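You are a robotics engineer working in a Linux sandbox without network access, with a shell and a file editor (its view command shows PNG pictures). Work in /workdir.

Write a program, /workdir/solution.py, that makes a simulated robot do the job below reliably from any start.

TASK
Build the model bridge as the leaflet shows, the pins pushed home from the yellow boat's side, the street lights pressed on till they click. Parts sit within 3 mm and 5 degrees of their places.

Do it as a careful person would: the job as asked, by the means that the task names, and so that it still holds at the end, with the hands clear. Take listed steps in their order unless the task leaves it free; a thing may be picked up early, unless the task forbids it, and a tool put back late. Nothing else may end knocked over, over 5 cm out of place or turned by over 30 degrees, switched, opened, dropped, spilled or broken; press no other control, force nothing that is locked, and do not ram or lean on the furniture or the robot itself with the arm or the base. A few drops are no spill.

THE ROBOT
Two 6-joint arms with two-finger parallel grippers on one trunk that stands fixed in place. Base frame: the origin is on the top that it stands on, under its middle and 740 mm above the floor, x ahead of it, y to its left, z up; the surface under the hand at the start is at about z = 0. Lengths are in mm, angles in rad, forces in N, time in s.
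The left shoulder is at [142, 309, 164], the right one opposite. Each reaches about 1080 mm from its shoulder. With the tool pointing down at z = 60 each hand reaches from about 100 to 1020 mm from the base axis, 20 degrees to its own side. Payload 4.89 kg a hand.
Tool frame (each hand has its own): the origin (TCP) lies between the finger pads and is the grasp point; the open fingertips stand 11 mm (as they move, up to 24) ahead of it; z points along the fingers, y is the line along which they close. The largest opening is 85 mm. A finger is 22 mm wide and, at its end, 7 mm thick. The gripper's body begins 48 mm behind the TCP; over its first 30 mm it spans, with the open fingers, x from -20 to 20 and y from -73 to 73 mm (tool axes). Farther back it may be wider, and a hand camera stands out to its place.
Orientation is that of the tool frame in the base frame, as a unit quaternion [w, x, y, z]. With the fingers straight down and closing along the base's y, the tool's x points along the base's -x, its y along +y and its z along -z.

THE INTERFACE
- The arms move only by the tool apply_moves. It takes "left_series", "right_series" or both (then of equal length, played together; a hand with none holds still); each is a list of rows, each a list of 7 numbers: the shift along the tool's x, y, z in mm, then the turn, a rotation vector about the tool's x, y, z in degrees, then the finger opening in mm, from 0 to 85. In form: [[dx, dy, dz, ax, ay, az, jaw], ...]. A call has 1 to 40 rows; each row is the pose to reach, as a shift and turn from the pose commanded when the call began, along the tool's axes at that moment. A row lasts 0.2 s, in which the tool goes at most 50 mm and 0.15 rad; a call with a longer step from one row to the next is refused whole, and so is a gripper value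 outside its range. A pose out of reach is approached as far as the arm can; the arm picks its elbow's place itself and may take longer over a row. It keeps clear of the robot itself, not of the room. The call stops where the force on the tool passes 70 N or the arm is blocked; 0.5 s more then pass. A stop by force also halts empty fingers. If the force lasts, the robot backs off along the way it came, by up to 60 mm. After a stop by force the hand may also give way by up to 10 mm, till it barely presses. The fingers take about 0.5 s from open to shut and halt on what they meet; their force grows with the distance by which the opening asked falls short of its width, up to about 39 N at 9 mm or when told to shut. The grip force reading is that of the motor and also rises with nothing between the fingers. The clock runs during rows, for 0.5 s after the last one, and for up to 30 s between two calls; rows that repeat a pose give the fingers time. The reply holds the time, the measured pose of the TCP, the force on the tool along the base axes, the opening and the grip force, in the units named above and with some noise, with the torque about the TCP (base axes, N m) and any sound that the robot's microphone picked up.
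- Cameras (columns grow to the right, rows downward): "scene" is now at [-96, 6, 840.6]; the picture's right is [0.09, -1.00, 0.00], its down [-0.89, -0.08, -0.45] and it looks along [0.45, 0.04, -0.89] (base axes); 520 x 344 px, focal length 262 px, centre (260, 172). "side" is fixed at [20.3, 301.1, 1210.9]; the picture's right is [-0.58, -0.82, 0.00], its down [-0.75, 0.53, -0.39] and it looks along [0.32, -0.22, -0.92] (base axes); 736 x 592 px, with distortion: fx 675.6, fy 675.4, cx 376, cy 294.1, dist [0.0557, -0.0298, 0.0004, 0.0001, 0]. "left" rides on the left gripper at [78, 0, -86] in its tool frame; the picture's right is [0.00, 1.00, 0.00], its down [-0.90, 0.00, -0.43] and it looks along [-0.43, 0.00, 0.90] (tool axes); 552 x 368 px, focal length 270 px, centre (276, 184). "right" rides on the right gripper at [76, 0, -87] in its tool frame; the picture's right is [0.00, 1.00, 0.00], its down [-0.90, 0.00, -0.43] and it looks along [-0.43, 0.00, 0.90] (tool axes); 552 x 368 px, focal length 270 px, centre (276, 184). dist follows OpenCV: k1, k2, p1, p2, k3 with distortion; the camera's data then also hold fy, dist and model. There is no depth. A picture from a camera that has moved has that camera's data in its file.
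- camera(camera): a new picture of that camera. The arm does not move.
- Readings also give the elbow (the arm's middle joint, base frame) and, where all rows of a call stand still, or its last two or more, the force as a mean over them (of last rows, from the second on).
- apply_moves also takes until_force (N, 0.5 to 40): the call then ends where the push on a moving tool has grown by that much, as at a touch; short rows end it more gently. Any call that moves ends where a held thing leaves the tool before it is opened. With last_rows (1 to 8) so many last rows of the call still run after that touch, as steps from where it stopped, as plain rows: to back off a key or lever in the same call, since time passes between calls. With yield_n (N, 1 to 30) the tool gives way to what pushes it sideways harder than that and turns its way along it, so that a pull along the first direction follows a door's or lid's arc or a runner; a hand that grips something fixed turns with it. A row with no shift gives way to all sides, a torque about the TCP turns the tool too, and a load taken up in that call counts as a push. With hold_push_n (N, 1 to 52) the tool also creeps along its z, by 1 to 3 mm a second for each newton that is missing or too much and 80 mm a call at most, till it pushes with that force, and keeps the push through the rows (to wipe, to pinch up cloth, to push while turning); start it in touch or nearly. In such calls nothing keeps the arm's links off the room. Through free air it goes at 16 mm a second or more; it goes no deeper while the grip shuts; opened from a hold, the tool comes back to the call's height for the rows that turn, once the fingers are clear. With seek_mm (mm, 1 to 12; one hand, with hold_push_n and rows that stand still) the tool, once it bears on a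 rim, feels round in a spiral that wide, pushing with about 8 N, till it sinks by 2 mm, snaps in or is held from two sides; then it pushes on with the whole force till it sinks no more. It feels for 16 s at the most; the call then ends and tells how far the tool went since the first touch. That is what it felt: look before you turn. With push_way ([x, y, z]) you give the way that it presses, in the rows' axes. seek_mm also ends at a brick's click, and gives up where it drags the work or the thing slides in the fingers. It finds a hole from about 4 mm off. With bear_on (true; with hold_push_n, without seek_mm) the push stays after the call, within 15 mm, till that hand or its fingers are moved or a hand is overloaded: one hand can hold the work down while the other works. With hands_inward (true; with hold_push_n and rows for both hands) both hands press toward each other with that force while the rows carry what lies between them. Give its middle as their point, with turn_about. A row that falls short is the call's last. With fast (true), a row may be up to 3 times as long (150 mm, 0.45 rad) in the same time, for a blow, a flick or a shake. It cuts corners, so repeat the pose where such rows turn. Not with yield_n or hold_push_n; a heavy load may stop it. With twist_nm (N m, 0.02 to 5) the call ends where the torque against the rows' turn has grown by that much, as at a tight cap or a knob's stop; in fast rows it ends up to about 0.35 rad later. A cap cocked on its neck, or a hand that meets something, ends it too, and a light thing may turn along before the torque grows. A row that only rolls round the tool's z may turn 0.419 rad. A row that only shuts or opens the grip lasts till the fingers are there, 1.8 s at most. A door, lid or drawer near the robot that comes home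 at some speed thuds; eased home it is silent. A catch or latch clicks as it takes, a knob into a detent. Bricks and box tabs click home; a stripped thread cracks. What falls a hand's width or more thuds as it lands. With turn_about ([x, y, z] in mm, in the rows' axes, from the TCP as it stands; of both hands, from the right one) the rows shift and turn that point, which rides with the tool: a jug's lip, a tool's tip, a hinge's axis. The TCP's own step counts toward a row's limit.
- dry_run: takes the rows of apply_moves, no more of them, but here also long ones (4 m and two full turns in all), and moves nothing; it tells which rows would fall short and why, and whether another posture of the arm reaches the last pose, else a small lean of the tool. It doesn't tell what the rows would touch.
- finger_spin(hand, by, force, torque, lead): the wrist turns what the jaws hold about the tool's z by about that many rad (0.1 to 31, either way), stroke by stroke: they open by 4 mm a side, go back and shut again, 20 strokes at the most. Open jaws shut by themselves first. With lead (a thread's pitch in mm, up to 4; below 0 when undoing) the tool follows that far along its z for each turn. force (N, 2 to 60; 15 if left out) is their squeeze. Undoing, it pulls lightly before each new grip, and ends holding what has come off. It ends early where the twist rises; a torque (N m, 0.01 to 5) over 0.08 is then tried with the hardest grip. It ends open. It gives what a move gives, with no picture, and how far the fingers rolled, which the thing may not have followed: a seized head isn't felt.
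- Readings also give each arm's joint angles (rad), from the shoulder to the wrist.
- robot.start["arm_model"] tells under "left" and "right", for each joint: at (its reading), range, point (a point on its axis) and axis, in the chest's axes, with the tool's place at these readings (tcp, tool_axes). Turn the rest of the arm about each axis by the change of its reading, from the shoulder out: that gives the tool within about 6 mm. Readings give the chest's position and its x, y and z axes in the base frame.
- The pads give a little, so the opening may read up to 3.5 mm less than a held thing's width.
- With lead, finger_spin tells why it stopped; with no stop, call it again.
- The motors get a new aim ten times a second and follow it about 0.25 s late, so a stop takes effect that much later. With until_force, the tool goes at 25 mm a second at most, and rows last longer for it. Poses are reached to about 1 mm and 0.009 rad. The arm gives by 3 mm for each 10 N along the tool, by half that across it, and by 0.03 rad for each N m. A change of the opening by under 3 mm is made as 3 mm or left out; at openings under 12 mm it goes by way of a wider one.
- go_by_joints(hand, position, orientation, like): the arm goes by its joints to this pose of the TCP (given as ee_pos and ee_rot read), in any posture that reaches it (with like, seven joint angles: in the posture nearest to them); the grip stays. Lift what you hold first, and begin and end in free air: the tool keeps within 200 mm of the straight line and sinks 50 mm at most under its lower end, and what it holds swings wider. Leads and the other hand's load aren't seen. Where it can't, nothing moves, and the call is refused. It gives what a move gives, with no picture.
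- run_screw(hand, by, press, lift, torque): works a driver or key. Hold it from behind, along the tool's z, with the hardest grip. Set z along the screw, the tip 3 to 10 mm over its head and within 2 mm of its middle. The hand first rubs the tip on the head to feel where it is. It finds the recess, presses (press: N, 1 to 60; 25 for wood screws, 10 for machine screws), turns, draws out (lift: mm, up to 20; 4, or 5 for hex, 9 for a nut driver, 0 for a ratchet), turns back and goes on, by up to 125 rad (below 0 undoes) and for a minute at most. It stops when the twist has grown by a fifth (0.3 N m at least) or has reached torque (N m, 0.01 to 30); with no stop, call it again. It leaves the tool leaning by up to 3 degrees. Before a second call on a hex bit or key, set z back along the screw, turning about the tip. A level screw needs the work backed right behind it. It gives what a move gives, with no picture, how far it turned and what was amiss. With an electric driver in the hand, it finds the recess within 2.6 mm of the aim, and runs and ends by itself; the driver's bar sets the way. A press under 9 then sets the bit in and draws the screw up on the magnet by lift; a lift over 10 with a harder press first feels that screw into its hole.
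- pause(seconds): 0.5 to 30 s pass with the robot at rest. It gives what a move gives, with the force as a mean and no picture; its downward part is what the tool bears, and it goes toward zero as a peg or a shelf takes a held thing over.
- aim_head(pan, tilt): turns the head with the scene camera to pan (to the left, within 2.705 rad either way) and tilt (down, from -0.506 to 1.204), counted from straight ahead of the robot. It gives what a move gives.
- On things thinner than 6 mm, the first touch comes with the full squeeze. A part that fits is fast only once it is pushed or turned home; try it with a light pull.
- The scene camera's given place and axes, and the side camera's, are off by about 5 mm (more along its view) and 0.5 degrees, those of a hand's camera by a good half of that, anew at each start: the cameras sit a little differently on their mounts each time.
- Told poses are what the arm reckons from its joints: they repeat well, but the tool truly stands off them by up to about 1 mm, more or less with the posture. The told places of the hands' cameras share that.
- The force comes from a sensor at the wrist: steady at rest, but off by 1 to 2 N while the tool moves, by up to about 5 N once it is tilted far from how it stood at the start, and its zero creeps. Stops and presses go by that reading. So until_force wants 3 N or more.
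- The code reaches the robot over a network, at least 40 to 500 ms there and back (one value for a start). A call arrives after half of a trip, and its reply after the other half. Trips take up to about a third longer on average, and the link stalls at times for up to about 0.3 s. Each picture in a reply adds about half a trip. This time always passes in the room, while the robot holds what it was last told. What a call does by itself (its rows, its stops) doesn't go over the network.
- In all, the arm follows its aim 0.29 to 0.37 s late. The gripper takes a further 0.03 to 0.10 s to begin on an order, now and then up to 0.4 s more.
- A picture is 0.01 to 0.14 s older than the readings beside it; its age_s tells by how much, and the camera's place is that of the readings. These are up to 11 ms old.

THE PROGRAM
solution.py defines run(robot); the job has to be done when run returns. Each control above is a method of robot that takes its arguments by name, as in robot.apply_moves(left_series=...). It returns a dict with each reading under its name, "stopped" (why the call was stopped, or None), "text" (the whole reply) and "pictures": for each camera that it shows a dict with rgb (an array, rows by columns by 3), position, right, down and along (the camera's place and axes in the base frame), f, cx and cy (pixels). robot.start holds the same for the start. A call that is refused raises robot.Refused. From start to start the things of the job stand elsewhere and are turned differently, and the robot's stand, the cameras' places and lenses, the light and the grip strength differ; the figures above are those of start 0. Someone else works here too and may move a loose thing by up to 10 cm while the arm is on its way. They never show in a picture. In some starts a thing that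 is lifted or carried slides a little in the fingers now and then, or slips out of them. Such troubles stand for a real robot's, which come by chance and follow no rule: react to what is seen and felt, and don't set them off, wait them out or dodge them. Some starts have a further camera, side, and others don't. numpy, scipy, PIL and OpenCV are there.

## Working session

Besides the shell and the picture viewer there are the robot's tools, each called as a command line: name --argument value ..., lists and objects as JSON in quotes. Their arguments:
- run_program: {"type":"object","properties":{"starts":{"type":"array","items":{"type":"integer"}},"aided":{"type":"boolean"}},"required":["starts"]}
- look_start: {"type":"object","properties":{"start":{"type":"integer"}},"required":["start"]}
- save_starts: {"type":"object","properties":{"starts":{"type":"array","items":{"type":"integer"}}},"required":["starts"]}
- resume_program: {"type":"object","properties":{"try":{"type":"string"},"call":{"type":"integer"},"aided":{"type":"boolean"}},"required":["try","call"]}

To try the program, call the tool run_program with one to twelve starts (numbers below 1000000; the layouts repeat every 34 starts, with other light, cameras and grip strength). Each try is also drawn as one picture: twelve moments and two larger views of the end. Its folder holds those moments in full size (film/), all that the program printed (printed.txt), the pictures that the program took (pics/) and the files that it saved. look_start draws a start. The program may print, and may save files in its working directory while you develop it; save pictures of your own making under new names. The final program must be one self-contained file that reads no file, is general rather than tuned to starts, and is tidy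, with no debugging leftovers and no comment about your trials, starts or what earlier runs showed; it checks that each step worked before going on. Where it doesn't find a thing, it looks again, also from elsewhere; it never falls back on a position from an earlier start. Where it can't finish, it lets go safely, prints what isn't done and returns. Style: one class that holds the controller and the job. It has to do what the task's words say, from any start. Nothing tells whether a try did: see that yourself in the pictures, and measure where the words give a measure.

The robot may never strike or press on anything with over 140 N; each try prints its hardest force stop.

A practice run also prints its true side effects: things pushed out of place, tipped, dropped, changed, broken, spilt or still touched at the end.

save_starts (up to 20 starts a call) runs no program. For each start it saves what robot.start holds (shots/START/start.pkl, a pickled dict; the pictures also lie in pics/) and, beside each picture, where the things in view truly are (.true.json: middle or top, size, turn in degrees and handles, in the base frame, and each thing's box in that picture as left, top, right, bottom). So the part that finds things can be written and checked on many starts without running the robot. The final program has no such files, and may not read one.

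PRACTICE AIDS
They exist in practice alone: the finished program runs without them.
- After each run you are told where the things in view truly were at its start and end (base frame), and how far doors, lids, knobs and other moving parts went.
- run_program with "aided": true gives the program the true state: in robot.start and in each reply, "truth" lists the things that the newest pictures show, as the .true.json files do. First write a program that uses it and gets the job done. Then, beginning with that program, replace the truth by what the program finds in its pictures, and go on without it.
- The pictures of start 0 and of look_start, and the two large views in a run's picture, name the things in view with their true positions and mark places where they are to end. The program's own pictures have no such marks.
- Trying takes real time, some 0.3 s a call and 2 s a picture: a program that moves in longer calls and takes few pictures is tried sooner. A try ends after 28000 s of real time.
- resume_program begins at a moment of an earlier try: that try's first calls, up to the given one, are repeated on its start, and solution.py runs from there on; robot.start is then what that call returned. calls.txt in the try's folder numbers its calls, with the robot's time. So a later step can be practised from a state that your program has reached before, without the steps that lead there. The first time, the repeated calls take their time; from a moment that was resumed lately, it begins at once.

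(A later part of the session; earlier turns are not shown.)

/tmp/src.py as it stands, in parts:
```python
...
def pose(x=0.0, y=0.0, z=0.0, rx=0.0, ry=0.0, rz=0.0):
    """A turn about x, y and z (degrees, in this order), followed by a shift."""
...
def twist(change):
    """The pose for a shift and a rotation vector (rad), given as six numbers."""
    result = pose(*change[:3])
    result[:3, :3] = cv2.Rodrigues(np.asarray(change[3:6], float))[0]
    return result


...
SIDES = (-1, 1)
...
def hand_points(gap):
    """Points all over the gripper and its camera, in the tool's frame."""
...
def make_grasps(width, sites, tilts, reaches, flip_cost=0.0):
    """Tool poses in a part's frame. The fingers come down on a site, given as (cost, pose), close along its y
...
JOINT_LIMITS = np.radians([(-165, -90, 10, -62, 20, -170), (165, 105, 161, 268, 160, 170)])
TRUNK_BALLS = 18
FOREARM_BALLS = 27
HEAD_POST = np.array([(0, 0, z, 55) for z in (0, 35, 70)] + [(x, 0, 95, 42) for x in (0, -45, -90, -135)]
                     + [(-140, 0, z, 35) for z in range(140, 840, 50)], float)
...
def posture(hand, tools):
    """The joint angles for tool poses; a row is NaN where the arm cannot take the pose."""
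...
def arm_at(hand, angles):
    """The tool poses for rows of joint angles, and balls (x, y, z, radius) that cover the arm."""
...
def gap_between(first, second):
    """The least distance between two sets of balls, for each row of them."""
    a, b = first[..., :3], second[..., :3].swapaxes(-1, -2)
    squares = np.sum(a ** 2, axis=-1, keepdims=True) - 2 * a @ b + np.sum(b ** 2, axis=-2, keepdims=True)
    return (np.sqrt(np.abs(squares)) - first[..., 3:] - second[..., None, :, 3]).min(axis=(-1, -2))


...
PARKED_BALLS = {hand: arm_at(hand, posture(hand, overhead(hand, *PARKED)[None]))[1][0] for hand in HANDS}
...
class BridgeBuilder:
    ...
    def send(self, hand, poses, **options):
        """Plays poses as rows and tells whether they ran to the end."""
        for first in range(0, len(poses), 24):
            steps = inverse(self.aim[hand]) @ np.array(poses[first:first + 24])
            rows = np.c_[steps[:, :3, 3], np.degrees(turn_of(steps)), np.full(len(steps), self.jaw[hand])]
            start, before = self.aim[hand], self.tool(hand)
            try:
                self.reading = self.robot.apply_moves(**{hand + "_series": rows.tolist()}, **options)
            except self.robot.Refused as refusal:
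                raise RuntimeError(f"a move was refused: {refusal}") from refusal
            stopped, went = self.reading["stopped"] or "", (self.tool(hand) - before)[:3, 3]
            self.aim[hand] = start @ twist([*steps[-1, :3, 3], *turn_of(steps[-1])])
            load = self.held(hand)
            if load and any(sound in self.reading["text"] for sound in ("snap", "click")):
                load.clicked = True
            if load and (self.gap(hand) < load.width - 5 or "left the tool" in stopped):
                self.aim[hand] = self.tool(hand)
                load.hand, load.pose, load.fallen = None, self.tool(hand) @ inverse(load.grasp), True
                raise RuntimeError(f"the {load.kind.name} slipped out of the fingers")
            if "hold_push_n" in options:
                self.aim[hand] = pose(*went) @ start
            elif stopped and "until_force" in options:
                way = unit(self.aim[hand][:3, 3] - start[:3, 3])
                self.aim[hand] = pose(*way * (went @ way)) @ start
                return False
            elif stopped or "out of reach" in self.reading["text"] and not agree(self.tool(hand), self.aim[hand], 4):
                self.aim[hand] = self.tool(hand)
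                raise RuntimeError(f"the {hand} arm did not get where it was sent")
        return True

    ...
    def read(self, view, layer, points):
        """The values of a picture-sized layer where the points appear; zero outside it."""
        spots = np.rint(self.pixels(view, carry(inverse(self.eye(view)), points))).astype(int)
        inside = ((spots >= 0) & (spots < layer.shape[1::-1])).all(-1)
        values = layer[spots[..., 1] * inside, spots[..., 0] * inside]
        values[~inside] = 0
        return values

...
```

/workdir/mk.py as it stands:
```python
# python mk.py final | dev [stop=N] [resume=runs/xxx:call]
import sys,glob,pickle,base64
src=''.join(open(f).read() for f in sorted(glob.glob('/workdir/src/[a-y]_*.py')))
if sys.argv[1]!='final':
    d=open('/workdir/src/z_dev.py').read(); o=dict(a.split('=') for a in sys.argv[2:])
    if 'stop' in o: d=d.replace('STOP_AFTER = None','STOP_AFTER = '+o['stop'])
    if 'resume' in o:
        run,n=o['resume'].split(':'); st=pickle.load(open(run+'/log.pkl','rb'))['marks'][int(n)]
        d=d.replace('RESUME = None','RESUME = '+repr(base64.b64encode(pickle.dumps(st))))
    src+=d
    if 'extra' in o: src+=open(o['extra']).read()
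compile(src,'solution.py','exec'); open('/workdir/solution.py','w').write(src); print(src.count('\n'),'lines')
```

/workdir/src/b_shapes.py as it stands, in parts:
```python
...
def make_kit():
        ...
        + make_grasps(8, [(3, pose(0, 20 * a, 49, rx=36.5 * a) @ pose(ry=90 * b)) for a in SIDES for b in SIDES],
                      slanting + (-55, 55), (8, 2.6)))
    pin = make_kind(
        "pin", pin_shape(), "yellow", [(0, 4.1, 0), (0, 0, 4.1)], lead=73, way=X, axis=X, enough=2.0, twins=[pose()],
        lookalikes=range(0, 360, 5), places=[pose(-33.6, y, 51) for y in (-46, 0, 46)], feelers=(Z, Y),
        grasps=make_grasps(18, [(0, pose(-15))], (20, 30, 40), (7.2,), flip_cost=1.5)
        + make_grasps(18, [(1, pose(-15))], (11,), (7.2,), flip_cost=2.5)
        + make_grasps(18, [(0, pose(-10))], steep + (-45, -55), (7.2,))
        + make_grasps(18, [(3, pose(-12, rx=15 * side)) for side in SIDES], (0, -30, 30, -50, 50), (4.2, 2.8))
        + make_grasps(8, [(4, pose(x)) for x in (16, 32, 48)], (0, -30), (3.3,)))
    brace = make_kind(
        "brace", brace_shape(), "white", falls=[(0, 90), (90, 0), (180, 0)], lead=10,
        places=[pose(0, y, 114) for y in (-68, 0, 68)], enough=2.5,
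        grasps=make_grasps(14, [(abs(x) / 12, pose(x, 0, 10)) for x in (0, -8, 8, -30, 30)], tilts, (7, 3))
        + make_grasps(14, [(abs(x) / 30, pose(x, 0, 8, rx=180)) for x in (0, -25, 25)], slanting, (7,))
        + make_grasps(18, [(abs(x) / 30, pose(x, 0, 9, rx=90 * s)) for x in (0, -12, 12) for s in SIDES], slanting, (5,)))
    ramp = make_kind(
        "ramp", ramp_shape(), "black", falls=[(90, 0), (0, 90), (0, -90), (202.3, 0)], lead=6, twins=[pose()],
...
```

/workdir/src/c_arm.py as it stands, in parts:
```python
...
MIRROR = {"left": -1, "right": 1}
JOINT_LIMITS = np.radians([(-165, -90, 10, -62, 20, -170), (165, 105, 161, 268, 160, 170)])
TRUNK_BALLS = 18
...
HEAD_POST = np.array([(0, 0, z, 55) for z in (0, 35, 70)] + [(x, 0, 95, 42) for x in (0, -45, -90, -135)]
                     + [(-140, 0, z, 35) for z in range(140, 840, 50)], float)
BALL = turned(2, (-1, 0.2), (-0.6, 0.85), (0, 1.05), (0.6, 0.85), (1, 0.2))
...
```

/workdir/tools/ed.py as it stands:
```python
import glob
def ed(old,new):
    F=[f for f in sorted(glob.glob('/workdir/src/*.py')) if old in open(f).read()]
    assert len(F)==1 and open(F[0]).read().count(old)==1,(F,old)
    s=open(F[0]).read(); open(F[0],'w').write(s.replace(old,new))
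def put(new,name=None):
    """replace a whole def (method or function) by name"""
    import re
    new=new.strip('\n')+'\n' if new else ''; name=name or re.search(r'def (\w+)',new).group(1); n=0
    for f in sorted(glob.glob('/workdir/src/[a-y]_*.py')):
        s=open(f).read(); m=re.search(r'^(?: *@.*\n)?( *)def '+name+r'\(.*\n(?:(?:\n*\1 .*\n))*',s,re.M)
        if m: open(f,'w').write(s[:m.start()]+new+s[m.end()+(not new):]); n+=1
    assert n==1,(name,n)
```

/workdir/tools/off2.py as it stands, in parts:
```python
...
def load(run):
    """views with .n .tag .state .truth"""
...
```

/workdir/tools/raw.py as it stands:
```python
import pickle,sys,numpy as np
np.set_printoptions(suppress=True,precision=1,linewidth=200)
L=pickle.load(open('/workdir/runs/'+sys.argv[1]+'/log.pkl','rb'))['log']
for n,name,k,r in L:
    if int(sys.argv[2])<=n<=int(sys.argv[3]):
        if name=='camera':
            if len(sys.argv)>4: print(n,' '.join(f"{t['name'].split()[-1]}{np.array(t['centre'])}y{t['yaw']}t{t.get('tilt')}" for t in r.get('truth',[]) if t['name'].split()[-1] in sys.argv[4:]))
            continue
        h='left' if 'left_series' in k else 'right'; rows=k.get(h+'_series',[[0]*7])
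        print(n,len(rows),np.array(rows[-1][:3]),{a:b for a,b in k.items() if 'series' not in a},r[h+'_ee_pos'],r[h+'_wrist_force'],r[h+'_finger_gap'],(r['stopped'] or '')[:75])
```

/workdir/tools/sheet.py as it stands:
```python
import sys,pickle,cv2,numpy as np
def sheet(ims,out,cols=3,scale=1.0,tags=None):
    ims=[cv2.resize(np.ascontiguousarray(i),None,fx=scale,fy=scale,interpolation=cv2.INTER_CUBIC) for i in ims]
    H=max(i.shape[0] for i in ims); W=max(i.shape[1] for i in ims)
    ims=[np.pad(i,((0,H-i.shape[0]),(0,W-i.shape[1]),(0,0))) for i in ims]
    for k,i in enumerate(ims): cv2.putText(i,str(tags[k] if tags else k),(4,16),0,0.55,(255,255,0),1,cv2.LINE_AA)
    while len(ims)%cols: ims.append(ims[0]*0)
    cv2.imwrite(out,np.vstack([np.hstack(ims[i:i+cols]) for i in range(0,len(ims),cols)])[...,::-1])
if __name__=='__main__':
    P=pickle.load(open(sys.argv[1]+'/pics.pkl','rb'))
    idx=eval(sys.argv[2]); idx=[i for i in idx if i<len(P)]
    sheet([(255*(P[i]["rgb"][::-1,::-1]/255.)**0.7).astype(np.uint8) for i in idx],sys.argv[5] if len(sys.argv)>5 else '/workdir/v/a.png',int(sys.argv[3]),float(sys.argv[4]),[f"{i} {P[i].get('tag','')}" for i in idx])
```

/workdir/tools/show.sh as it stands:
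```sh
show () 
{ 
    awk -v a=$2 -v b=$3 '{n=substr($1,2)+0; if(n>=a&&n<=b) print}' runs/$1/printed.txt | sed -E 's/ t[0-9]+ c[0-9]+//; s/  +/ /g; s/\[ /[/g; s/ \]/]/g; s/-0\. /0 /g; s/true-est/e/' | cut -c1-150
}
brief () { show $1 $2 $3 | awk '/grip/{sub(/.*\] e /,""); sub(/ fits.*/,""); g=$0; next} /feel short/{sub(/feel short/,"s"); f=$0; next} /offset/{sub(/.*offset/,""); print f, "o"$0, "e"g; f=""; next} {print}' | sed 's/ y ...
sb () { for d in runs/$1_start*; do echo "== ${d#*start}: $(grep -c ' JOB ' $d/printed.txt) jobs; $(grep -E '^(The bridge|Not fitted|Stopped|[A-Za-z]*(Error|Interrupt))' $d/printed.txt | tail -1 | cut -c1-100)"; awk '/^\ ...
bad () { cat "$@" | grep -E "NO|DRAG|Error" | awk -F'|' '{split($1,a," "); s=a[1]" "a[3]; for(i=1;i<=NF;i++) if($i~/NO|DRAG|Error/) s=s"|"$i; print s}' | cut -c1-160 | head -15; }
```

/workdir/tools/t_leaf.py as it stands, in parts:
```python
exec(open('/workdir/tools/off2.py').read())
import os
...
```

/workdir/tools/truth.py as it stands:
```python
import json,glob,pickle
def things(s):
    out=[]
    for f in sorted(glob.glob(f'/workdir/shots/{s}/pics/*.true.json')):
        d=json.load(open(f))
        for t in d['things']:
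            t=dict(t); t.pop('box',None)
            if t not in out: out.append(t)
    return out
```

```bash
cd /workdir; cat > tools/t_body.py <<'E'
exec(open('/workdir/tools/off2.py').read())
import re
def T(r,h):
    m=pose(*r[h+'_ee_pos']); m[:3,:3]=Rotation.from_quat(np.roll(r[h+'_ee_rot'],-1)).as_matrix(); return m
R=[]
for run in sorted(glob.glob('runs/0[1-9]*')):
    try: L=pickle.load(open(f'{run}/log.pkl','rb'))['log']
    except Exception: continue
    prev=None
    for i,name,k,r in L:
        if name!='apply_moves': continue
        if prev is not None:
            h='left' if 'left_series' in k else 'right'; rows=np.array(k[h+'_series'])
            tools=np.array([T(prev,h)@twist([*x[:3],*np.radians(x[3:6])]) for x in rows])
            bad=[int(x)-1 for x in re.findall(r"row (\d+): the arm would meet",r['text'])]
            JOINT_LIMITS[1,2]=np.radians(175)
            a=posture(h,tools); B=arm_at(h,a)[1]
            P=hand_points(round(rows[0,6]))[::3]; P=np.insert(P@tools[:,:3,:3].swapaxes(1,2)+tools[:,None,:3,3],3,0,axis=2)
            G=np.c_[gap_between(P,B[:,:FOREARM_BALLS]),gap_between(P,HEAD_POST),gap_between(B[:,FOREARM_BALLS:],B[:,:TRUNK_BALLS]),gap_between(B,HEAD_POST)]
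            for j in range(len(rows)):
                if j in bad: print(run[5:],i,j,h,tools[j,:3,3].round(),np.degrees(a[j]).round(),G[j].round())
                elif 'out of reach' not in r['text']: R.append([*G[j],np.degrees(a[j,2])])
        prev=r
R=np.array(R); print(len(R),np.nanpercentile(R,[0,0.01,0.1,1,99.9,100],axis=0).round())
E
OMP_NUM_THREADS=1 timeout 500 python tools/t_body.py
```

```text
012_start2 450 13 right [ 60. -74. 235.] [ 76. -14. 118.  94. 102. 102.] [ 94.  56. 237.  83.]
013_start1 138 5 right [205. 451.  44.] [72. 65. 33. 98. 90. -3.] [109. 344. 280.  97.]
013_start1 269 9 right [-14. -89. 230.] [  79.  -24.  126.  102.   90. -113.] [112.  67. 209.  78.]
013_start17 578 0 left [199. 138.  45.] [ 61.   6. 159. 186. 119.  52.] [ 77.  88.  30. 112.]
013_start17 579 0 left [199. 138.  45.] [ 61.   7. 159. 187. 120.  53.] [ 76.  87.  30. 110.]
013_start5 68 18 left [ 99. 122. 422.] [ 56. -28. 100.  71.  90.   1.] [108. 165. 277. 192.]
016_start27 400 10 right [ 242. -490.  230.] [-65. -55. 136.  81.  89. -53.] [ 49. 467. 159.  44.]
022_start21 63 6 left [270. 434.  37.] [ -58.  -36.  159.  111.   81. -146.] [ 35. 425.  33. 141.]
022_start24 231 14 right [167. 115. 193.] [ 81.  13. 110. 130. 130.  78.] [ 62.  98. 257.  59.]
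194691 [[ 22.  19.  30.  40.  10.]
 [ 29.  23.  32.  47.  13.]
 [ 35.  32.  38.  68.  24.]
 [ 42.  50.  61.  91.  57.]
 [150. 823. 286. 291. 158.]
 [163. 874. 291. 291. 159.]]
```

```bash
cd /workdir; cat > /tmp/a.py <<'E'
exec(open('/workdir/tools/off2.py').read())
for h,a in (('right',[81,13,110,130,130,78]),('right',[-65,-55,136,81,89,-53]),('right',[76,-14,118,94,102,102]),('right',[79,-24,126,102,90,-113])):
    t,B=arm_at(h,np.radians([a])); B=B[0]
    D=np.linalg.norm(B[:,None,:3]-HEAD_POST[:,:3],axis=2)-B[:,None,3]-HEAD_POST[:,3]
    i,j=np.unravel_index(D.argmin(),D.shape); print(i,B[i].round(),HEAD_POST[j],D.min().round(), gap_between(B,PARKED_BALLS['left']).round())
E
python /tmp/a.py; cat tools/plan_all.sh; cat tools/t_plan.py
```

```text
32 [ -9.   0. 362.  40.] [-140.    0.  340.   35.] 58.0 225.0
18 [ -81. -102.  408.   40.] [-140.    0.  390.   35.] 44.0 373.0
36 [ 18. -18. 483.  40.] [-140.    0.  490.   35.] 84.0 322.0
36 [-12. -90. 491.  40.] [-140.    0.  490.   35.] 81.0 377.0
cd /workdir; export OMP_NUM_THREADS=1
timeout 500 python tools/t_plan.py 'range(0,34,2)' > /tmp/p0.txt 2>&1 &
timeout 500 python tools/t_plan.py 'range(1,34,2)' > /tmp/p1.txt 2>&1; wait; sort -n /tmp/p0.txt /tmp/p1.txt | cut -c1-260
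exec(open('tools/off2.py').read())
def pretend(b,h,T):
    b.aim[h]=T; b.reading[h+'_joint angles']=np.insert(posture(h,T[None])[0],2,0)
def play(b,s,verbose=False,drop=None):
    out=[]; t0=time.time(); last=None; n=0
    for h in HANDS: pretend(b,h,overhead(h,*FOLDED))
    for kind in b.kit:
        while True:
            parts=[x for x in b.known() if x.kind is kind and x.place is None]
            if not parts: break
            if drop: drop(b,kind,parts,out)
            n+=1
            j=b.next_job([p for p in parts if p.fallen] or parts) if n<45 else None
            if j is None: p=([p for p in parts if p.fallen] or parts)[0]; out.append(f'NOPLAN {kind.name} {p.pose[:2,3].round()}'); p.place=b.free_places(kind)[0]; p.pose=b.plate.pose@p.place; continue
            if j.pull is not None: out.append(f'DRAG {j.part.kind.name} {j.part.pose[:2,3].round()}'); j.part.pose=pose(*j.pull)@j.part.pose; continue
            h=j.hand; S=j.part.pose@j.grasp; E=j.goal@j.grasp; note='p'
            try:
                if last and last!=h: b.route(last,overhead(last,*FOLDED),None); pretend(b,last,overhead(last,*FOLDED))
                if last!=h: pretend(b,h,overhead(h,*FOLDED))
                last=h; note='a'; pretend(b,OTHER[h],overhead(OTHER[h],*PARKED))
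                b.reading[h+'_finger_gap']=j.opening; b.route(h,S@pose(z=-HOVER),j.opening)
                pretend(b,h,pose(z=LIFT)@S); j.part.hand=h; j.part.grasp=j.grasp; b.reading[h+'_finger_gap']=j.width; note='c'
                b.route(h,b.plate.pose@way_in(kind,j.place)[0]@j.grasp if j.place is not None else pose(z=25)@E,None); note='' if j.place is not None else f'DETOUR{E[:2,3].round()}up{j.goal[2,2]:.0f}'
            except RuntimeError: note='NOROUTE'+note
            lean=np.degrees(np.arccos(min(1,-S[2,2])))
            if note or j.room<2 or lean>50 or verbose: out.append(f'{j.part.kind.name[-5:]} {h[0]} {S[:2,3].round()} l{lean:.0f} r{j.room:.1f} {note}')
            j.part.hand=None; j.part.pose=j.goal; j.part.place=j.place; pretend(b,h,E@pose(z=-60))
    print(s,len(b.known())-4,f'{time.time()-t0:.0f}s',' | '.join(out).replace('. ',' ').replace('.]',']').replace('[ ','['),flush=True)
if __name__=='__main__' and len(sys.argv)>1:
    for s in eval(sys.argv[1]): play(layout(s),s,len(sys.argv)>2)
```

```bash
cd /workdir; cat > /tmp/e.py <<'E'
import sys; sys.path.insert(0,'tools')
from ed import *
ed('[(-140, 0, z, 35) for z in range(140, 840, 50)]','[(-135, 0, z, 48) for z in range(140, 840, 50)]')
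ed('(165, 105, 161, 268, 160, 170)','(165, 105, 158.5, 268, 160, 170)')
E
python /tmp/e.py; bash tools/plan_all.sh | cut -c1-200
```

```text
0 16 12s 
1 16 28s brace r [448 -157] l15 r1.7 
2 16 11s 
3 16 13s 
4 16 12s 
5 16 18s pin r [281 -532] l4 r13.6 DETOUR[311 -536]up1
6 16 11s 
7 16 12s 
8 16 20s ramp r [618 -154] l45 r7.1 DETOUR[588 -195]up1
9 16 10s 
10 16 11s 
11 16 12s 
12 16 12s 
13 16 16s pin r [182 -514] l34 r13.7 DETOUR[261 -606]up1
14 16 11s 
15 16 15s pin r [163 -327] l48 r7.4 DETOUR[525 -413]up1
16 16 10s 
17 16 51s pin r [222 -569] l26 r10.3 DETOUR[610 -538]up1 | pin l [234 -356] l15 r2.0 DETOUR[429  -3]up1
18 16 8s 
19 16 8s 
20 16 7s 
21 16 10s 
22 16 16s pin r [ 65 -274] l34 r7.9 DETOUR[490 -309]up1
23 16 11s 
24 16 10s 
25 16 17s light l [184 453] l55 r1.1 
26 16 9s 
27 16 13s 
28 16 16s pin l [178 -260] l4 r7.9 DETOUR[459 117]up1
29 16 12s 
30 16 8s 
31 16 10s 
32 16 10s 
33 16 12s 
```

```bash
cd /workdir; source tools/show.sh; show 022_start15 205 290 | cut -c1-170; python tools/raw.py 022_start15 236 243 pin;  python tools/raw.py 022_start15 258 265 pin
```

```text
[206] home went 0.8 F 3.3
[209] sits True pin [1.1 -0.3 0.][0 0. -0.] 0.8 e [0.7 -0.4 0.] yaw -0.3 tilt 0
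[210] JOB pin right from [554.9 -362.8 8.9][0. 4.1 166.5] to place[-33.6 0. 51.][0. 0. 0.] grasp [-22.1 0. 19.4][180. -20. 0.] room 3.0
[220] picked True moved [-0.1 0.6 -0.][0. 0. -0.2] e [0.8 1.2 -0.] yaw -0.3 tilt 4 gap 17.9
[224] grip [-0.4 -0.2 0.1][0 -0.3 -0.4] e [-0.1 -0.6 0.1] yaw -0.6 tilt 5 fits 0.62
[224] offset [-85.7 -0.4 -4.2]
[230] feel short -1.0 F [-1. -1.8 -1.6]
[231] grip [-0.1 0.2 0.][0. -0.1 0.] e [0.1 0. 0.8] yaw -0.1 tilt 5 fits 0.59
[231] offset [-57.6 -0.2 0.1]
[235] feel short -0.8 F [-0.6 -1.3 -0.7]
[236] offset [0.2 -0.7 -0.1]
[238] home went 1.5 F 3.0
[241] sits True pin [0.8 0. 0.][0 -0.1 -0.] 0.75 e [1.4 -0.6 0.] yaw -0.3 tilt 3
[242] JOB pin right from [171.8 -362.2 8.9][0. 4.1 -65.6] to table[617.1 -462.9 8.9][0. 4.1 45.] grasp [-37.3 5.5 20.5][157.4 -47.7 17.1] room 7.0
[254] FIND AGAIN [('pin', array([172.1, -361.9, 8.9]))]
[263] search pin 0.69 [176.7 -364.1 8.9][0 4.1 -67.6]
[264] JOB pin left from [176.7 -364.1 8.9][0 4.1 -67.6] to table[497.1 2.9 8.9][0. 4.1 -45.] grasp [-25.7 6.1 22.9][-162.8 28.9 -171.5] room 5.0
[285] FIND AGAIN [('pin', array([175.4, -363.7, 8.9]))]
236 pin[310.  15.  51.]y-90.0t5 pin[ 183. -386.    7.]y-156.0t4 pin[311. -31.  51.]y-90.0t0
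237 3 [0.8 0.  0.3] {} [263.2, 15.0, 70.3] [-0.4, -1.3, -0.6] 17.6 
238 3 [0.8 0.  0.3] {} [263.6, 15.2, 70.3] [-3.1, -1.9, -0.5] 17.6 
239 3 [0. 0. 0.] {} [263.8, 15.4, 70.5] [-0.6, -1.7, -0.6] 34.5 
240 6 [ -0.2  -0.1 -60. ] {} [243.5, 15.2, 127.2] [-0.1, -1.2, -0.9] 34.5 
241 pin[311.  15.  51.]y-90.0t3 pin[ 183. -386.    7.]y-156.0t4 pin[311. -31.  51.]y-90.0t0
242 1 [0 0 0] {'seconds': 0.5} [243.5, 15.1, 127.1] [0.0, -1.6, -1.0] 34.5 
243 1 [0. 0. 0.] {} [243.5, 15.1, 127.1] [-0.2, -1.5, -0.8] 34.5 
258 3 [0. 0. 0.] {} [301.0, -274.7, 237.6] [1.3, 0.2, -1.0] 85.2 
259 pin[311.  15.  51.]y-90.0t3 pin[ 187. -388.    7.]y-156.0t27 pin[311. -31.  51.]y-90.0t0
260 18 [ -69.4 -132.7   33.2] {} [168.2, -199.0, 235.7] [0.7, -0.2, -1.9] 85.2 
261 pin[311.  15.  51.]y-90.0t3 pin[ 187. -388.    7.]y-156.0t27 pin[311. -31.  51.]y-90.0t0
262 18 [ -69.8 -134.1   31.3] {} [34.7, -274.8, 236.2] [-0.2, -1.0, -1.2] 85.2 
263 pin[311.  15.  51.]y-90.0t3 pin[ 187. -388.    7.]y-156.0t27 pin[311. -31.  51.]y-90.0t0
264 1 [0 0 0] {'seconds': 0.5} [34.7, -274.8, 236.2] [0.0, -0.9, -1.2] 85.2 
265 19 [-299.4  140.6  -41.1] {} [323.5, -279.8, 402.3] [0.5, -0.2, -0.9] 85.2 
```

```bash
cd /workdir; source tools/show.sh; python tools/raw.py 022_start15 246 254 ;  python tools/raw.py 022_start15 278 285;  show 022_start15 286 330 | cut -c1-170 | head -8; grep Setback runs/022_start15/printed.txt runs/022_start24/printed.txt; show 022_start24 300 345 | cut -c1-170 | head -14
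```

```text
246 19 [-107.2  309.2   30.3] {} [156.0, -295.2, 62.7] [-0.4, -0.1, -2.5] 27.6 
248 2 [-0.7 -0.3  9.6] {} [157.7, -302.0, 55.7] [-0.5, -0.6, -2.4] 27.6 
249 2 [-0.3  0.2 -0.2] {} [157.6, -302.0, 55.6] [-0.2, -0.5, -2.2] 27.6 
250 2 [-0.2  0.1 -0.3] {} [157.3, -300.9, 55.8] [0.0, -0.3, -3.0] 27.6 
251 8 [ 0.6  0.3 35.7] {'until_force': 7} [162.2, -327.1, 32.2] [-0.2, -0.1, -2.6] 27.6 
252 3 [0. 0. 0.] {} [162.2, -327.1, 32.2] [0.1, -0.2, -2.4] 0.0 
253 3 [0. 0. 0.] {} [162.2, -327.1, 32.2] [-0.2, -0.5, -2.4] 26.8 
254 6 [ -0.2   0.4 -60. ] {} [152.9, -284.1, 72.3] [-0.6, -0.7, -2.7] 26.8 
278 2 [ 0.2 -0.6 -0.2] {} [173.3, -322.1, 64.2] [0.4, 0.3, 1.0] 27.2 
279 7 [-0.   0.3 35. ] {'until_force': 7} [172.1, -338.8, 34.1] [0.1, 0.0, 1.2] 27.2 
280 2 [-0.1  0.1  0.5] {} [172.5, -339.8, 33.1] [0.2, 0.6, 1.1] 27.2 
281 2 [ 0.4 -0.2 -0.8] {} [172.2, -338.8, 34.2] [0.5, 0.4, 1.1] 27.2 
282 2 [-0.   0.   0.6] {} [171.3, -338.9, 33.0] [0.6, 0.2, 0.8] 27.2 
283 3 [0. 0. 0.] {} [172.4, -339.0, 32.8] [0.4, 0.2, 0.9] 0.0 
284 3 [0. 0. 0.] {} [172.4, -339.0, 32.8] [0.4, 0.2, 0.8] 26.8 
285 7 [ -0.    0.2 -60. ] {} [174.7, -309.5, 85.0] [-0.2, -0.2, 0.8] 26.8 
[292] search pin 0.57 [184.2 -401. 8.9][0. 4.1 -21.1]
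[293] JOB pin left from [184.2 -401. 8.9][0. 4.1 -21.1] to table[482.9 17.1 8.9][0. 4.1 135.] grasp [32. 0. 21.1][180. 0. 0.] room 8.0
[301] picked True moved [1. 0.1 0.1][0. 0 -0.4] e [0.2 0 -0.] yaw 11.5 tilt 108 gap 8.1
[305] grip [-2.2 0.1 -2.7][0. 0.3 0.1] e [-0.2 1.6 2.9] yaw 11.9 tilt 108 fits 0.53
[307] feel short -1.3 F [-0.1 -0.1 0.2]
[309] JOB pin right from [483.1 16.8 8.9][0. 4.1 135.] to place[-33.6 46. 51.][0. 0. 0.] grasp [-18.6 0. 18.8][180. 11. 180.] room 3.0
[318] FIND AGAIN [('pin', array([487.2, 23.7, 8.9]))]
[326] search pin 0.74 [487.1 23.5 8.9][0. 4.1 137.6]
runs/022_start15/printed.txt:Setback: the fingers did not get hold of the pin.
runs/022_start15/printed.txt:Setback: the fingers did not get hold of the pin.
runs/022_start24/printed.txt:Setback: the right arm did not get where it was sent.
runs/022_start24/printed.txt:Setback: the fingers did not get hold of the brace.
[302] feel short -1.9 F [0.5 -1.3 1.1]
[303] grip [0.1 0 0.1][0 -0.2 -0.] e [-1.1 0.9 -0.2] yaw -0.0 tilt 1 fits 0.67
[303] offset [-56.1 -0.4 0.1]
[305] feel short -1.5 F [-0.1 -1.2 1.4]
[306] offset [1.3 -0.8 0.5]
[308] home went 0.5 F 4.1
[311] sits True pin [1.1 -0.5 0.][0. 0. -0.] 0.82 e [0.7 0.3 0.] yaw 0.0 tilt 0
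[312] JOB brace right from [179.7 -154.2 0.][0. 0. -41.9] to place[0. -68. 114.][0. 0. 0.] grasp [0 0. 27.4][180. 0. 180.] room 10.0
[327] FIND AGAIN [('brace', array([179.8, -154.1, 0.]))]
[335] search brace 0.72 [238.4 -145.1 0.][0. 0. 141.3]
[336] JOB brace right from [238.4 -145.1 0.][0. 0. 141.3] to place[0. -68. 114.][0. 0. 180.] grasp [0 0. 27.4][180. 0. 0.] room 10.0
```

```bash
cd /workdir; cat > /tmp/e.py <<'E'
import sys; sys.path.insert(0,'tools')
from ed import *
ed('''        + make_grasps(18, [(3, pose(-12, rx=15 * side)) for side in SIDES], (0, -30, 30, -50, 50), (4.2, 2.8))
        + make_grasps(8, [(4, pose(x)) for x in (16, 32, 48)], (0, -30), (3.3,)))''','''        + make_grasps(8, [(3, pose(x)) for x in (16, 32, 48)], (0, -30), (3.3,))
        + make_grasps(18, [(7, pose(-12, rx=15 * side)) for side in SIDES], (0, -30, 30, -50, 50), (4.2, 2.8)))''')
E
python /tmp/e.py; cat tools/x_drop.py; python mk.py dev
```

```text
class Dropper(Dev):
    """practice only: lets chosen parts go in mid-air"""
    def get_ready(s):
        super().get_ready(); R = np.random.default_rng(int(abs(s.robot.start['left_ee_pos'][0]) * 10) + SALT)
        names = R.choice(DROPS, NDROP, replace=False); s.drops_ = {n: R.integers(1, 16) for n in names}; s.say('DROPS', s.drops_)
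    def send(s, hand, poses, **k):
        p = s.held(hand)
        if p and p.kind.name in s.drops_ and len(poses) > 10 and not k:
            n = min(s.drops_.pop(p.kind.name), len(poses) - 8); T = list(poses)
            steps = inverse(s.aim[hand]) @ np.array(T[:n + 6])
            rows = np.c_[steps[:, :3, 3], np.degrees(turn_of(steps)), [0] * n + [min(85, p.width + 14)] * 3 + [0] * 3]
            s.reading = s.robot.apply_moves(**{hand + '_series': rows.tolist()}); s.aim[hand] = T[n + 5]; poses = T[n + 5:]
            s.say('DROPPED', p.kind.name, T[n][:3, 3])
        return super().send(hand, poses, **k)
Dev = Dropper
SALT = 0; NDROP = 2
DROPS = ['truss', 'street light', 'ramp', 'brace', 'pin', 'pier', 'deck']
1837 lines
```

run_program --starts '[25,22,42,51,61,65]' --aided true

```text
start 25: the program ran to its end; ended at 1475 s after 673 calls; force stops 0; side effects: none; picture: runs/023_start25/film.png
truly, at the start (base frame, mm): grey pier middle [79.0, 233.0, 24.0], turned 149.0 degrees; grey pier middle [268.0, 626.0, 24.0], turned 99.0 degrees; black road deck middle [489.0, 165.0, 9.0], turned -97.0 degrees; red truss middle [501.0, 435.0, 52.0], turned -90.0 degrees; red truss middle [453.0, 435.0, 52.0], turned -90.0 degrees; yellow-headed pin middle [321.0, -178.0, 13.0], turned -98.0 degrees; yellow-headed pin middle [268.0, -381.0, 7.0], turned -95.0 degrees; yellow-headed pin middle [413.0, -170.0, 7.0], turned -5.0 degrees; white cross brace middle [148.0, -238.0, 9.0], turned -20.0 degrees; white cross brace middle [612.0, -287.0, 9.0], turned -76.0 degrees; white cross brace middle [125.0, -39.0, 9.0], turned 167.0 degrees; black ramp middle [601.0, -198.0, 22.0], turned -39.0 degrees; black ramp middle [476.0, -42.0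, 22.0], turned -53.0 degrees; green street light middle [167.0, 448.0, 44.0], turned 77.0 degrees; green street light middle [325.0, 483.0, 44.0], turned 70.0 degrees; green street light middle [446.0, -253.0, 44.0], turned 58.0 degrees
truly, at the end (base frame, mm): grey pier middle [318.0, 210.0, 40.0], turned -90.0 degrees; grey pier middle [316.0, 20.0, 40.0], turned 90.0 degrees; black road deck middle [318.0, 114.0, 51.0], turned -90.0 degrees; red truss middle [287.0, 115.0, 80.0], turned 90.0 degrees; red truss middle [347.0, 114.0, 80.0], turned 90.0 degrees; yellow-headed pin middle [304.0, 68.0, 51.0], turned -90.0 degrees; yellow-headed pin middle [310.0, 160.0, 51.0], turned -90.0 degrees; yellow-headed pin middle [308.0, 114.0, 51.0], turned -90.0 degrees; white cross brace middle [317.0, 115.0, 123.0], turned 90.0 degrees; white cross brace middle [317.0, 47.0, 123.0], turned -90.0 degrees; white cross brace middle [317.0, 182.0, 123.0], turned -90.0 degrees; black ramp middle [318.0, 276.0, 38.0], turned 90.0 degrees; black ramp middle [315.0, -47.0, 38.0], turned -90.0 degrees; green street light middle [167.0, 448.0, 44.0], turned 77.0 degrees; green street light middle [375.0, 287.0, 60.0], turned -168.0 degrees; green street light middle [373.0, -57.0, 60.0], turned -50.0 degrees

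start 22: the program ran to its end; ended at 1152 s after 608 calls; force stops 0; side effects: none; picture: runs/023_start22/film.png
truly, at the start (base frame, mm): grey pier middle [86.0, 278.0, 24.0], turned 169.0 degrees; grey pier middle [199.0, 222.0, 24.0], turned 39.0 degrees; black road deck middle [548.0, 13.0, 9.0], turned -89.0 degrees; red truss middle [481.0, 190.0, 52.0], turned -88.0 degrees; red truss middle [433.0, 188.0, 52.0], turned -88.0 degrees; yellow-headed pin middle [141.0, -179.0, 7.0], turned 42.0 degrees; yellow-headed pin middle [80.0, -288.0, 7.0], turned 46.0 degrees; yellow-headed pin middle [527.0, -280.0, 7.0], turned 36.0 degrees; white cross brace middle [410.0, -589.0, 9.0], turned 68.0 degrees; white cross brace middle [417.0, -442.0, 9.0], turned 168.0 degrees; white cross brace middle [568.0, -566.0, 9.0], turned 10.0 degrees; black ramp middle [629.0, -403.0, 22.0], turned 14.0 degrees; black ramp middle [467.0, -107.0, 22.0], turned 88.0 degrees; green street light middle [258.0, 363.0, 44.0], turned 110.0 degrees; green street light middle [286.0, 305.0, 44.0], turned 122.0 degrees; green street light middle [466.0, -469.0, 44.0], turned 90.0 degrees
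truly, at the end (base frame, mm): grey pier middle [315.0, -180.0, 40.0], turned 90.0 degrees; grey pier middle [316.0, 10.0, 40.0], turned -90.0 degrees; black road deck middle [316.0, -85.0, 51.0], turned -90.0 degrees; red truss middle [345.0, -86.0, 80.0], turned -90.0 degrees; red truss middle [286.0, -86.0, 80.0], turned -90.0 degrees; yellow-headed pin middle [308.0, -86.0, 51.0], turned -90.0 degrees; yellow-headed pin middle [308.0, -39.0, 51.0], turned -90.0 degrees; yellow-headed pin middle [308.0, -132.0, 51.0], turned -90.0 degrees; white cross brace middle [316.0, -153.0, 123.0], turned 90.0 degrees; white cross brace middle [316.0, -18.0, 123.0], turned -90.0 degrees; white cross brace middle [316.0, -85.0, 123.0], turned 90.0 degrees; black ramp middle [315.0, 76.0, 38.0], turned 90.0 degrees; black ramp middle [315.0, -246.0, 38.0], turned -90.0 degrees; green street light middle [372.0, 87.0, 60.0], turned -133.0 degrees; green street light middle [258.0, 87.0, 60.0], turned -128.0 degrees; green street light middle [372.0, -257.0, 60.0], turned -68.0 degrees

start 42: the program ran to its end; ended at 1328 s after 585 calls; force stops 0; side effects: none; picture: runs/023_start42/film.png
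truly, at the start (base frame, mm): grey pier middle [229.0, 447.0, 24.0], turned -174.0 degrees; grey pier middle [147.0, 67.0, 24.0], turned 141.0 degrees; black road deck middle [511.0, 224.0, 9.0], turned -74.0 degrees; red truss middle [490.0, 485.0, 52.0], turned -93.0 degrees; red truss middle [442.0, 488.0, 52.0], turned -93.0 degrees; yellow-headed pin middle [527.0, -158.0, 7.0], turned -48.0 degrees; yellow-headed pin middle [206.0, -326.0, 7.0], turned 84.0 degrees; yellow-headed pin middle [512.0, -408.0, 7.0], turned -66.0 degrees; white cross brace middle [549.0, -245.0, 9.0], turned 99.0 degrees; white cross brace middle [182.0, -235.0, 9.0], turned 131.0 degrees; white cross brace middle [143.0, -76.0, 9.0], turned 48.0 degrees; black ramp middle [493.0, 40.0, 22.0], turned 48.0 degrees; black ramp middle [649.0, -158.0, 22.0], turned 173.0 degrees; green street light middle [177.0, 540.0, 44.0], turned 110.0 degrees; green street light middle [371.0, 487.0, 44.0], turned 119.0 degrees; green street light middle [372.0, -343.0, 44.0], turned 96.0 degrees
truly, at the end (base frame, mm): grey pier middle [315.0, 210.0, 40.0], turned 90.0 degrees; grey pier middle [315.0, 20.0, 40.0], turned 90.0 degrees; black road deck middle [316.0, 115.0, 51.0], turned -90.0 degrees; red truss middle [285.0, 115.0, 80.0], turned 90.0 degrees; red truss middle [345.0, 115.0, 80.0], turned 90.0 degrees; yellow-headed pin middle [308.0, 69.0, 51.0], turned -90.0 degrees; yellow-headed pin middle [308.0, 161.0, 51.0], turned -90.0 degrees; yellow-headed pin middle [308.0, 115.0, 51.0], turned -90.0 degrees; white cross brace middle [315.0, 115.0, 123.0], turned 90.0 degrees; white cross brace middle [315.0, 183.0, 123.0], turned -90.0 degrees; white cross brace middle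 [315.0, 47.0, 123.0], turned -90.0 degrees; black ramp middle [315.0, -46.0, 38.0], turned -90.0 degrees; black ramp middle [315.0, 276.0, 38.0], turned 90.0 degrees; green street light middle [258.0, 287.0, 60.0], turned 163.0 degrees; green street light middle [372.0, 287.0, 60.0], turned -140.0 degrees; green street light middle [258.0, -57.0, 60.0], turned 9.0 degrees

start 51: the program ran to its end; ended at 1307 s after 664 calls; force stops 0; side effects: none; picture: runs/023_start51/film.png
truly, at the start (base frame, mm): grey pier middle [286.0, 275.0, 24.0], turned -157.0 degrees; grey pier middle [355.0, 392.0, 24.0], turned 4.0 degrees; black road deck middle [438.0, 47.0, 9.0], turned 86.0 degrees; red truss middle [471.0, 302.0, 52.0], turned -101.0 degrees; red truss middle [424.0, 311.0, 52.0], turned -101.0 degrees; yellow-headed pin middle [154.0, -317.0, 7.0], turned 172.0 degrees; yellow-headed pin middle [273.0, -360.0, 13.0], turned -87.0 degrees; yellow-headed pin middle [219.0, -523.0, 7.0], turned 4.0 degrees; white cross brace middle [384.0, -348.0, 9.0], turned -92.0 degrees; white cross brace middle [511.0, -334.0, 9.0], turned -91.0 degrees; white cross brace middle [468.0, -546.0, 9.0], turned -154.0 degrees; black ramp middle [408.0, -155.0, 22.0], turned 78.0 degrees; black ramp middle [489.0, -186.0, 22.0], turned -90.0 degrees; green street light middle [160.0, 336.0, 44.0], turned 87.0 degrees; green street light middle [215.0, 408.0, 44.0], turned 114.0 degrees; green street light middle [372.0, -439.0, 44.0], turned 78.0 degrees
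truly, at the end (base frame, mm): grey pier middle [265.0, 60.0, 40.0], turned -90.0 degrees; grey pier middle [266.0, -130.0, 40.0], turned -90.0 degrees; black road deck middle [265.0, -35.0, 51.0], turned 90.0 degrees; red truss middle [235.0, -35.0, 80.0], turned 90.0 degrees; red truss middle [295.0, -35.0, 80.0], turned 90.0 degrees; yellow-headed pin middle [258.0, -81.0, 51.0], turned -90.0 degrees; yellow-headed pin middle [257.0, 11.0, 51.0], turned -90.0 degrees; yellow-headed pin middle [258.0, -35.0, 51.0], turned -90.0 degrees; white cross brace middle [266.0, -103.0, 123.0], turned -90.0 degrees; white cross brace middle [265.0, -35.0, 123.0], turned -90.0 degrees; white cross brace middle [265.0, 33.0, 123.0], turned -90.0 degrees; black ramp middle [265.0, -197.0, 38.0], turned -90.0 degrees; black ramp middle [265.0, 127.0, 38.0], turned 90.0 degrees; green street light middle [322.0, 137.0, 60.0], turned -133.0 degrees; green street light middle [208.0, 137.0, 60.0], turned 180.0 degrees; green street light middle [322.0, -207.0, 60.0], turned 45.0 degrees

start 61: the program ran to its end; ended at 1276 s after 608 calls; force stops 0; side effects: none; picture: runs/023_start61/film.png
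truly, at the start (base frame, mm): grey pier middle [314.0, 321.0, 24.0], turned -69.0 degrees; grey pier middle [272.0, 518.0, 24.0], turned 161.0 degrees; black road deck middle [406.0, 72.0, 9.0], turned -88.0 degrees; red truss middle [487.0, 347.0, 52.0], turned -98.0 degrees; red truss middle [440.0, 354.0, 52.0], turned -98.0 degrees; yellow-headed pin middle [389.0, -226.0, 7.0], turned 160.0 degrees; yellow-headed pin middle [180.0, -316.0, 7.0], turned 169.0 degrees; yellow-headed pin middle [504.0, -504.0, 7.0], turned -80.0 degrees; white cross brace middle [267.0, -499.0, 9.0], turned -128.0 degrees; white cross brace middle [355.0, -349.0, 9.0], turned -29.0 degrees; white cross brace middle [494.0, -349.0, 9.0], turned 149.0 degrees; black ramp middle [479.0, -98.0, 22.0], turned -90.0 degrees; black ramp middle [487.0, -237.0, 22.0], turned 180.0 degrees; green street light middle [360.0, 442.0, 44.0], turned 84.0 degrees; green street light middle [196.0, 392.0, 44.0], turned 116.0 degrees; green street light middle [346.0, -449.0, 44.0], turned 80.0 degrees
truly, at the end (base frame, mm): grey pier middle [266.0, 110.0, 40.0], turned -90.0 degrees; grey pier middle [266.0, -80.0, 40.0], turned 90.0 degrees; black road deck middle [266.0, 15.0, 51.0], turned -90.0 degrees; red truss middle [236.0, 15.0, 80.0], turned 90.0 degrees; red truss middle [295.0, 15.0, 80.0], turned 90.0 degrees; yellow-headed pin middle [259.0, 61.0, 51.0], turned -90.0 degrees; yellow-headed pin middle [259.0, -31.0, 51.0], turned -90.0 degrees; yellow-headed pin middle [259.0, 15.0, 51.0], turned -90.0 degrees; white cross brace middle [266.0, 82.0, 123.0], turned -90.0 degrees; white cross brace middle [266.0, -53.0, 123.0], turned -90.0 degrees; white cross brace middle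 [266.0, 15.0, 123.0], turned 90.0 degrees; black ramp middle [266.0, -147.0, 38.0], turned -90.0 degrees; black ramp middle [266.0, 176.0, 38.0], turned 90.0 degrees; green street light middle [323.0, 187.0, 60.0], turned -177.0 degrees; green street light middle [209.0, 187.0, 60.0], turned -167.0 degrees; green street light middle [323.0, -157.0, 60.0], turned -10.0 degrees

start 65: the program ran to its end; ended at 1270 s after 618 calls; force stops 0; side effects: none; picture: runs/023_start65/film.png
truly, at the start (base frame, mm): grey pier middle [235.0, 310.0, 24.0], turned -4.0 degrees; grey pier middle [677.0, 205.0, 24.0], turned -66.0 degrees; black road deck middle [529.0, -16.0, 9.0], turned 86.0 degrees; red truss middle [477.0, 243.0, 52.0], turned -93.0 degrees; red truss middle [429.0, 246.0, 52.0], turned -93.0 degrees; yellow-headed pin middle [180.0, -175.0, 7.0], turned -157.0 degrees; yellow-headed pin middle [500.0, -488.0, 7.0], turned -102.0 degrees; white cross brace middle [633.0, -354.0, 9.0], turned -93.0 degrees; white cross brace middle [425.0, -401.0, 9.0], turned -125.0 degrees; white cross brace middle [440.0, -614.0, 9.0], turned -163.0 degrees; black ramp middle [458.0, -214.0, 22.0], turned -82.0 degrees; black ramp middle [537.0, -240.0, 22.0], turned -92.0 degrees; green street light middle [287.0, 363.0, 44.0], turned 78.0 degrees; green street light middle [301.0, 267.0, 44.0], turned 122.0 degrees; green street light middle [346.0, -555.0, 44.0], turned 109.0 degrees; green street light middle [596.0, -479.0, 44.0], turned 82.0 degrees
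truly, at the end (base frame, mm): grey pier middle [315.0, 10.0, 40.0], turned -90.0 degrees; grey pier middle [316.0, -180.0, 40.0], turned -89.0 degrees; black road deck middle [316.0, -85.0, 51.0], turned 90.0 degrees; red truss middle [346.0, -85.0, 80.0], turned -90.0 degrees; red truss middle [286.0, -85.0, 80.0], turned -90.0 degrees; yellow-headed pin middle [309.0, -132.0, 51.0], turned -90.0 degrees; yellow-headed pin middle [309.0, -86.0, 51.0], turned -90.0 degrees; yellow-headed pin middle [309.0, -39.0, 51.0], turned -90.0 degrees; white cross brace middle [316.0, -18.0, 123.0], turned -90.0 degrees; white cross brace middle [316.0, -153.0, 123.0], turned -90.0 degrees; white cross brace middle [316.0, -85.0, 123.0], turned -90.0 degrees; black ramp middle [316.0, -246.0, 38.0], turned -90.0 degrees; black ramp middle [315.0, 76.0, 38.0], turned 90.0 degrees; green street light middle [372.0, 87.0, 60.0], turned -153.0 degrees; green street light middle [258.0, 87.0, 60.0], turned -128.0 degrees; green street light middle [372.0, -257.0, 60.0], turned 28.0 degrees
```

```bash
cd /workdir; source tools/show.sh; sb 023; grep -n -E "JOB pin|home went|sits .* pin" runs/023_start25/printed.txt | cut -c1-170; show 023_start25 520 700 | grep -v -E "grip|offset|feel" | cut -c1-170 | head -40
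```

```text
== 22: 18 jobs; The bridge is built.
== 25: 19 jobs; KeyboardInterrupt
   [121 moved
   [309 sits False pin
   [626 no street light was found that can be fitted.
   [673 no street light was found that can be fitted.
== 42: 18 jobs; The bridge is built.
== 51: 19 jobs; The bridge is built.
   [284 sits False pin
   [351 sits False pin
== 61: 17 jobs; The bridge is built.
   [266 sits False pin
   [310 sits False pin
== 65: 19 jobs; The bridge is built.
   [69 moved
   [183 moved
46:[198 t434 c27] JOB pin right from [ 295.6 -175.5   13. ][ 0.   0.  -7.6] to place[-33.6 -46.   51. ][0. 0. 0.] grasp [-22.1   0.   19.4][180.  20. 180.] room 3.0
55:[228 t500 c28]   home went 1.1 F 4.7
56:[231 t504 c28]   sits True pin [ 1.1 -0.6  0.1][0. 0. 0.] 0.83 true-est [ 0.4 -0.6  0. ] yaw 0.0 tilt 0
57:[232 t506 c29] JOB pin right from [ 410.4 -197.     8.9][-0.   4.1 84.8] to place[-33.6   0.   51. ][0. 0. 0.] grasp [-18.6   0.   18.8][180.  11. 180.] room 3.0
66:[262 t558 c29]   home went 1.5 F 6.9
67:[265 t562 c29]   sits True pin [1.1 0.1 0. ][ 0.  0. -0.] 0.8 true-est [0.8 0.3 0. ] yaw -0.0 tilt 0
68:[266 t564 c29] JOB pin left from [ 242.7 -379.8    8.9][ 0.   4.1 -4.7] to place[-33.6  46.   51. ][0. 0. 0.] grasp [-18.6   0.   18.8][180. -11.   0.] room 3.0
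77:[306 t648 c30]   home went 1.3 F 3.8
79:[309 t652 c30]   sits False pin [0. 0. 0.][0. 0. 0.] 0.0 true-est [1.2 0.  0. ] yaw 0.4 tilt 0
80:[319 t683 c30]   sits True pin [ 1.1 -0.3 -0.1][0.  0.1 0.1] 0.69 true-est [1.6 0.1 0. ] yaw 0.4 tilt 0
[526] picked True moved [0.3 0.2 0.][0. 0. 0.] e [0 1.1 0.] yaw 11.3 tilt 0 gap 20.4
[543] press went [0.1 -0.2 -1.3] F [-5.5 1.7 26.8] None
[547] sits True street light [0.1 0. 0.][0 -0.1 0.] 0.66 e [-0.3 0.7 0.] yaw 10.4 tilt 0
[548] JOB street light right from [375.6 -322.1 0.][0. 0. -31.] to place[-57. -172. 16.][0. 0. -120.] grasp [0. 9.5 28.8][-180. -35. -90.] room 3.0
[558] picked True moved [-0.5 0.1 0.][0. 0. 0.] e [-3.2 264.8 16.] yaw -19.0 tilt 0 gap 20.7
[571] press went [0.2 -0.2 -1.1] F [-6.1 1.1 28.] None
[575] sits True street light [0.2 0. 0.][0. 0 -0.] 0.71 e [114.4 -0.4 0.] yaw -19.6 tilt 0
[576] JOB None
[626] search street light 0.67 [166.8 447.1 0.][0. 0. -38.6]
[627] JOB None
[673] search street light 0.67 [167.1 447.3 0.][0. 0. -109.1]
[673] END
```

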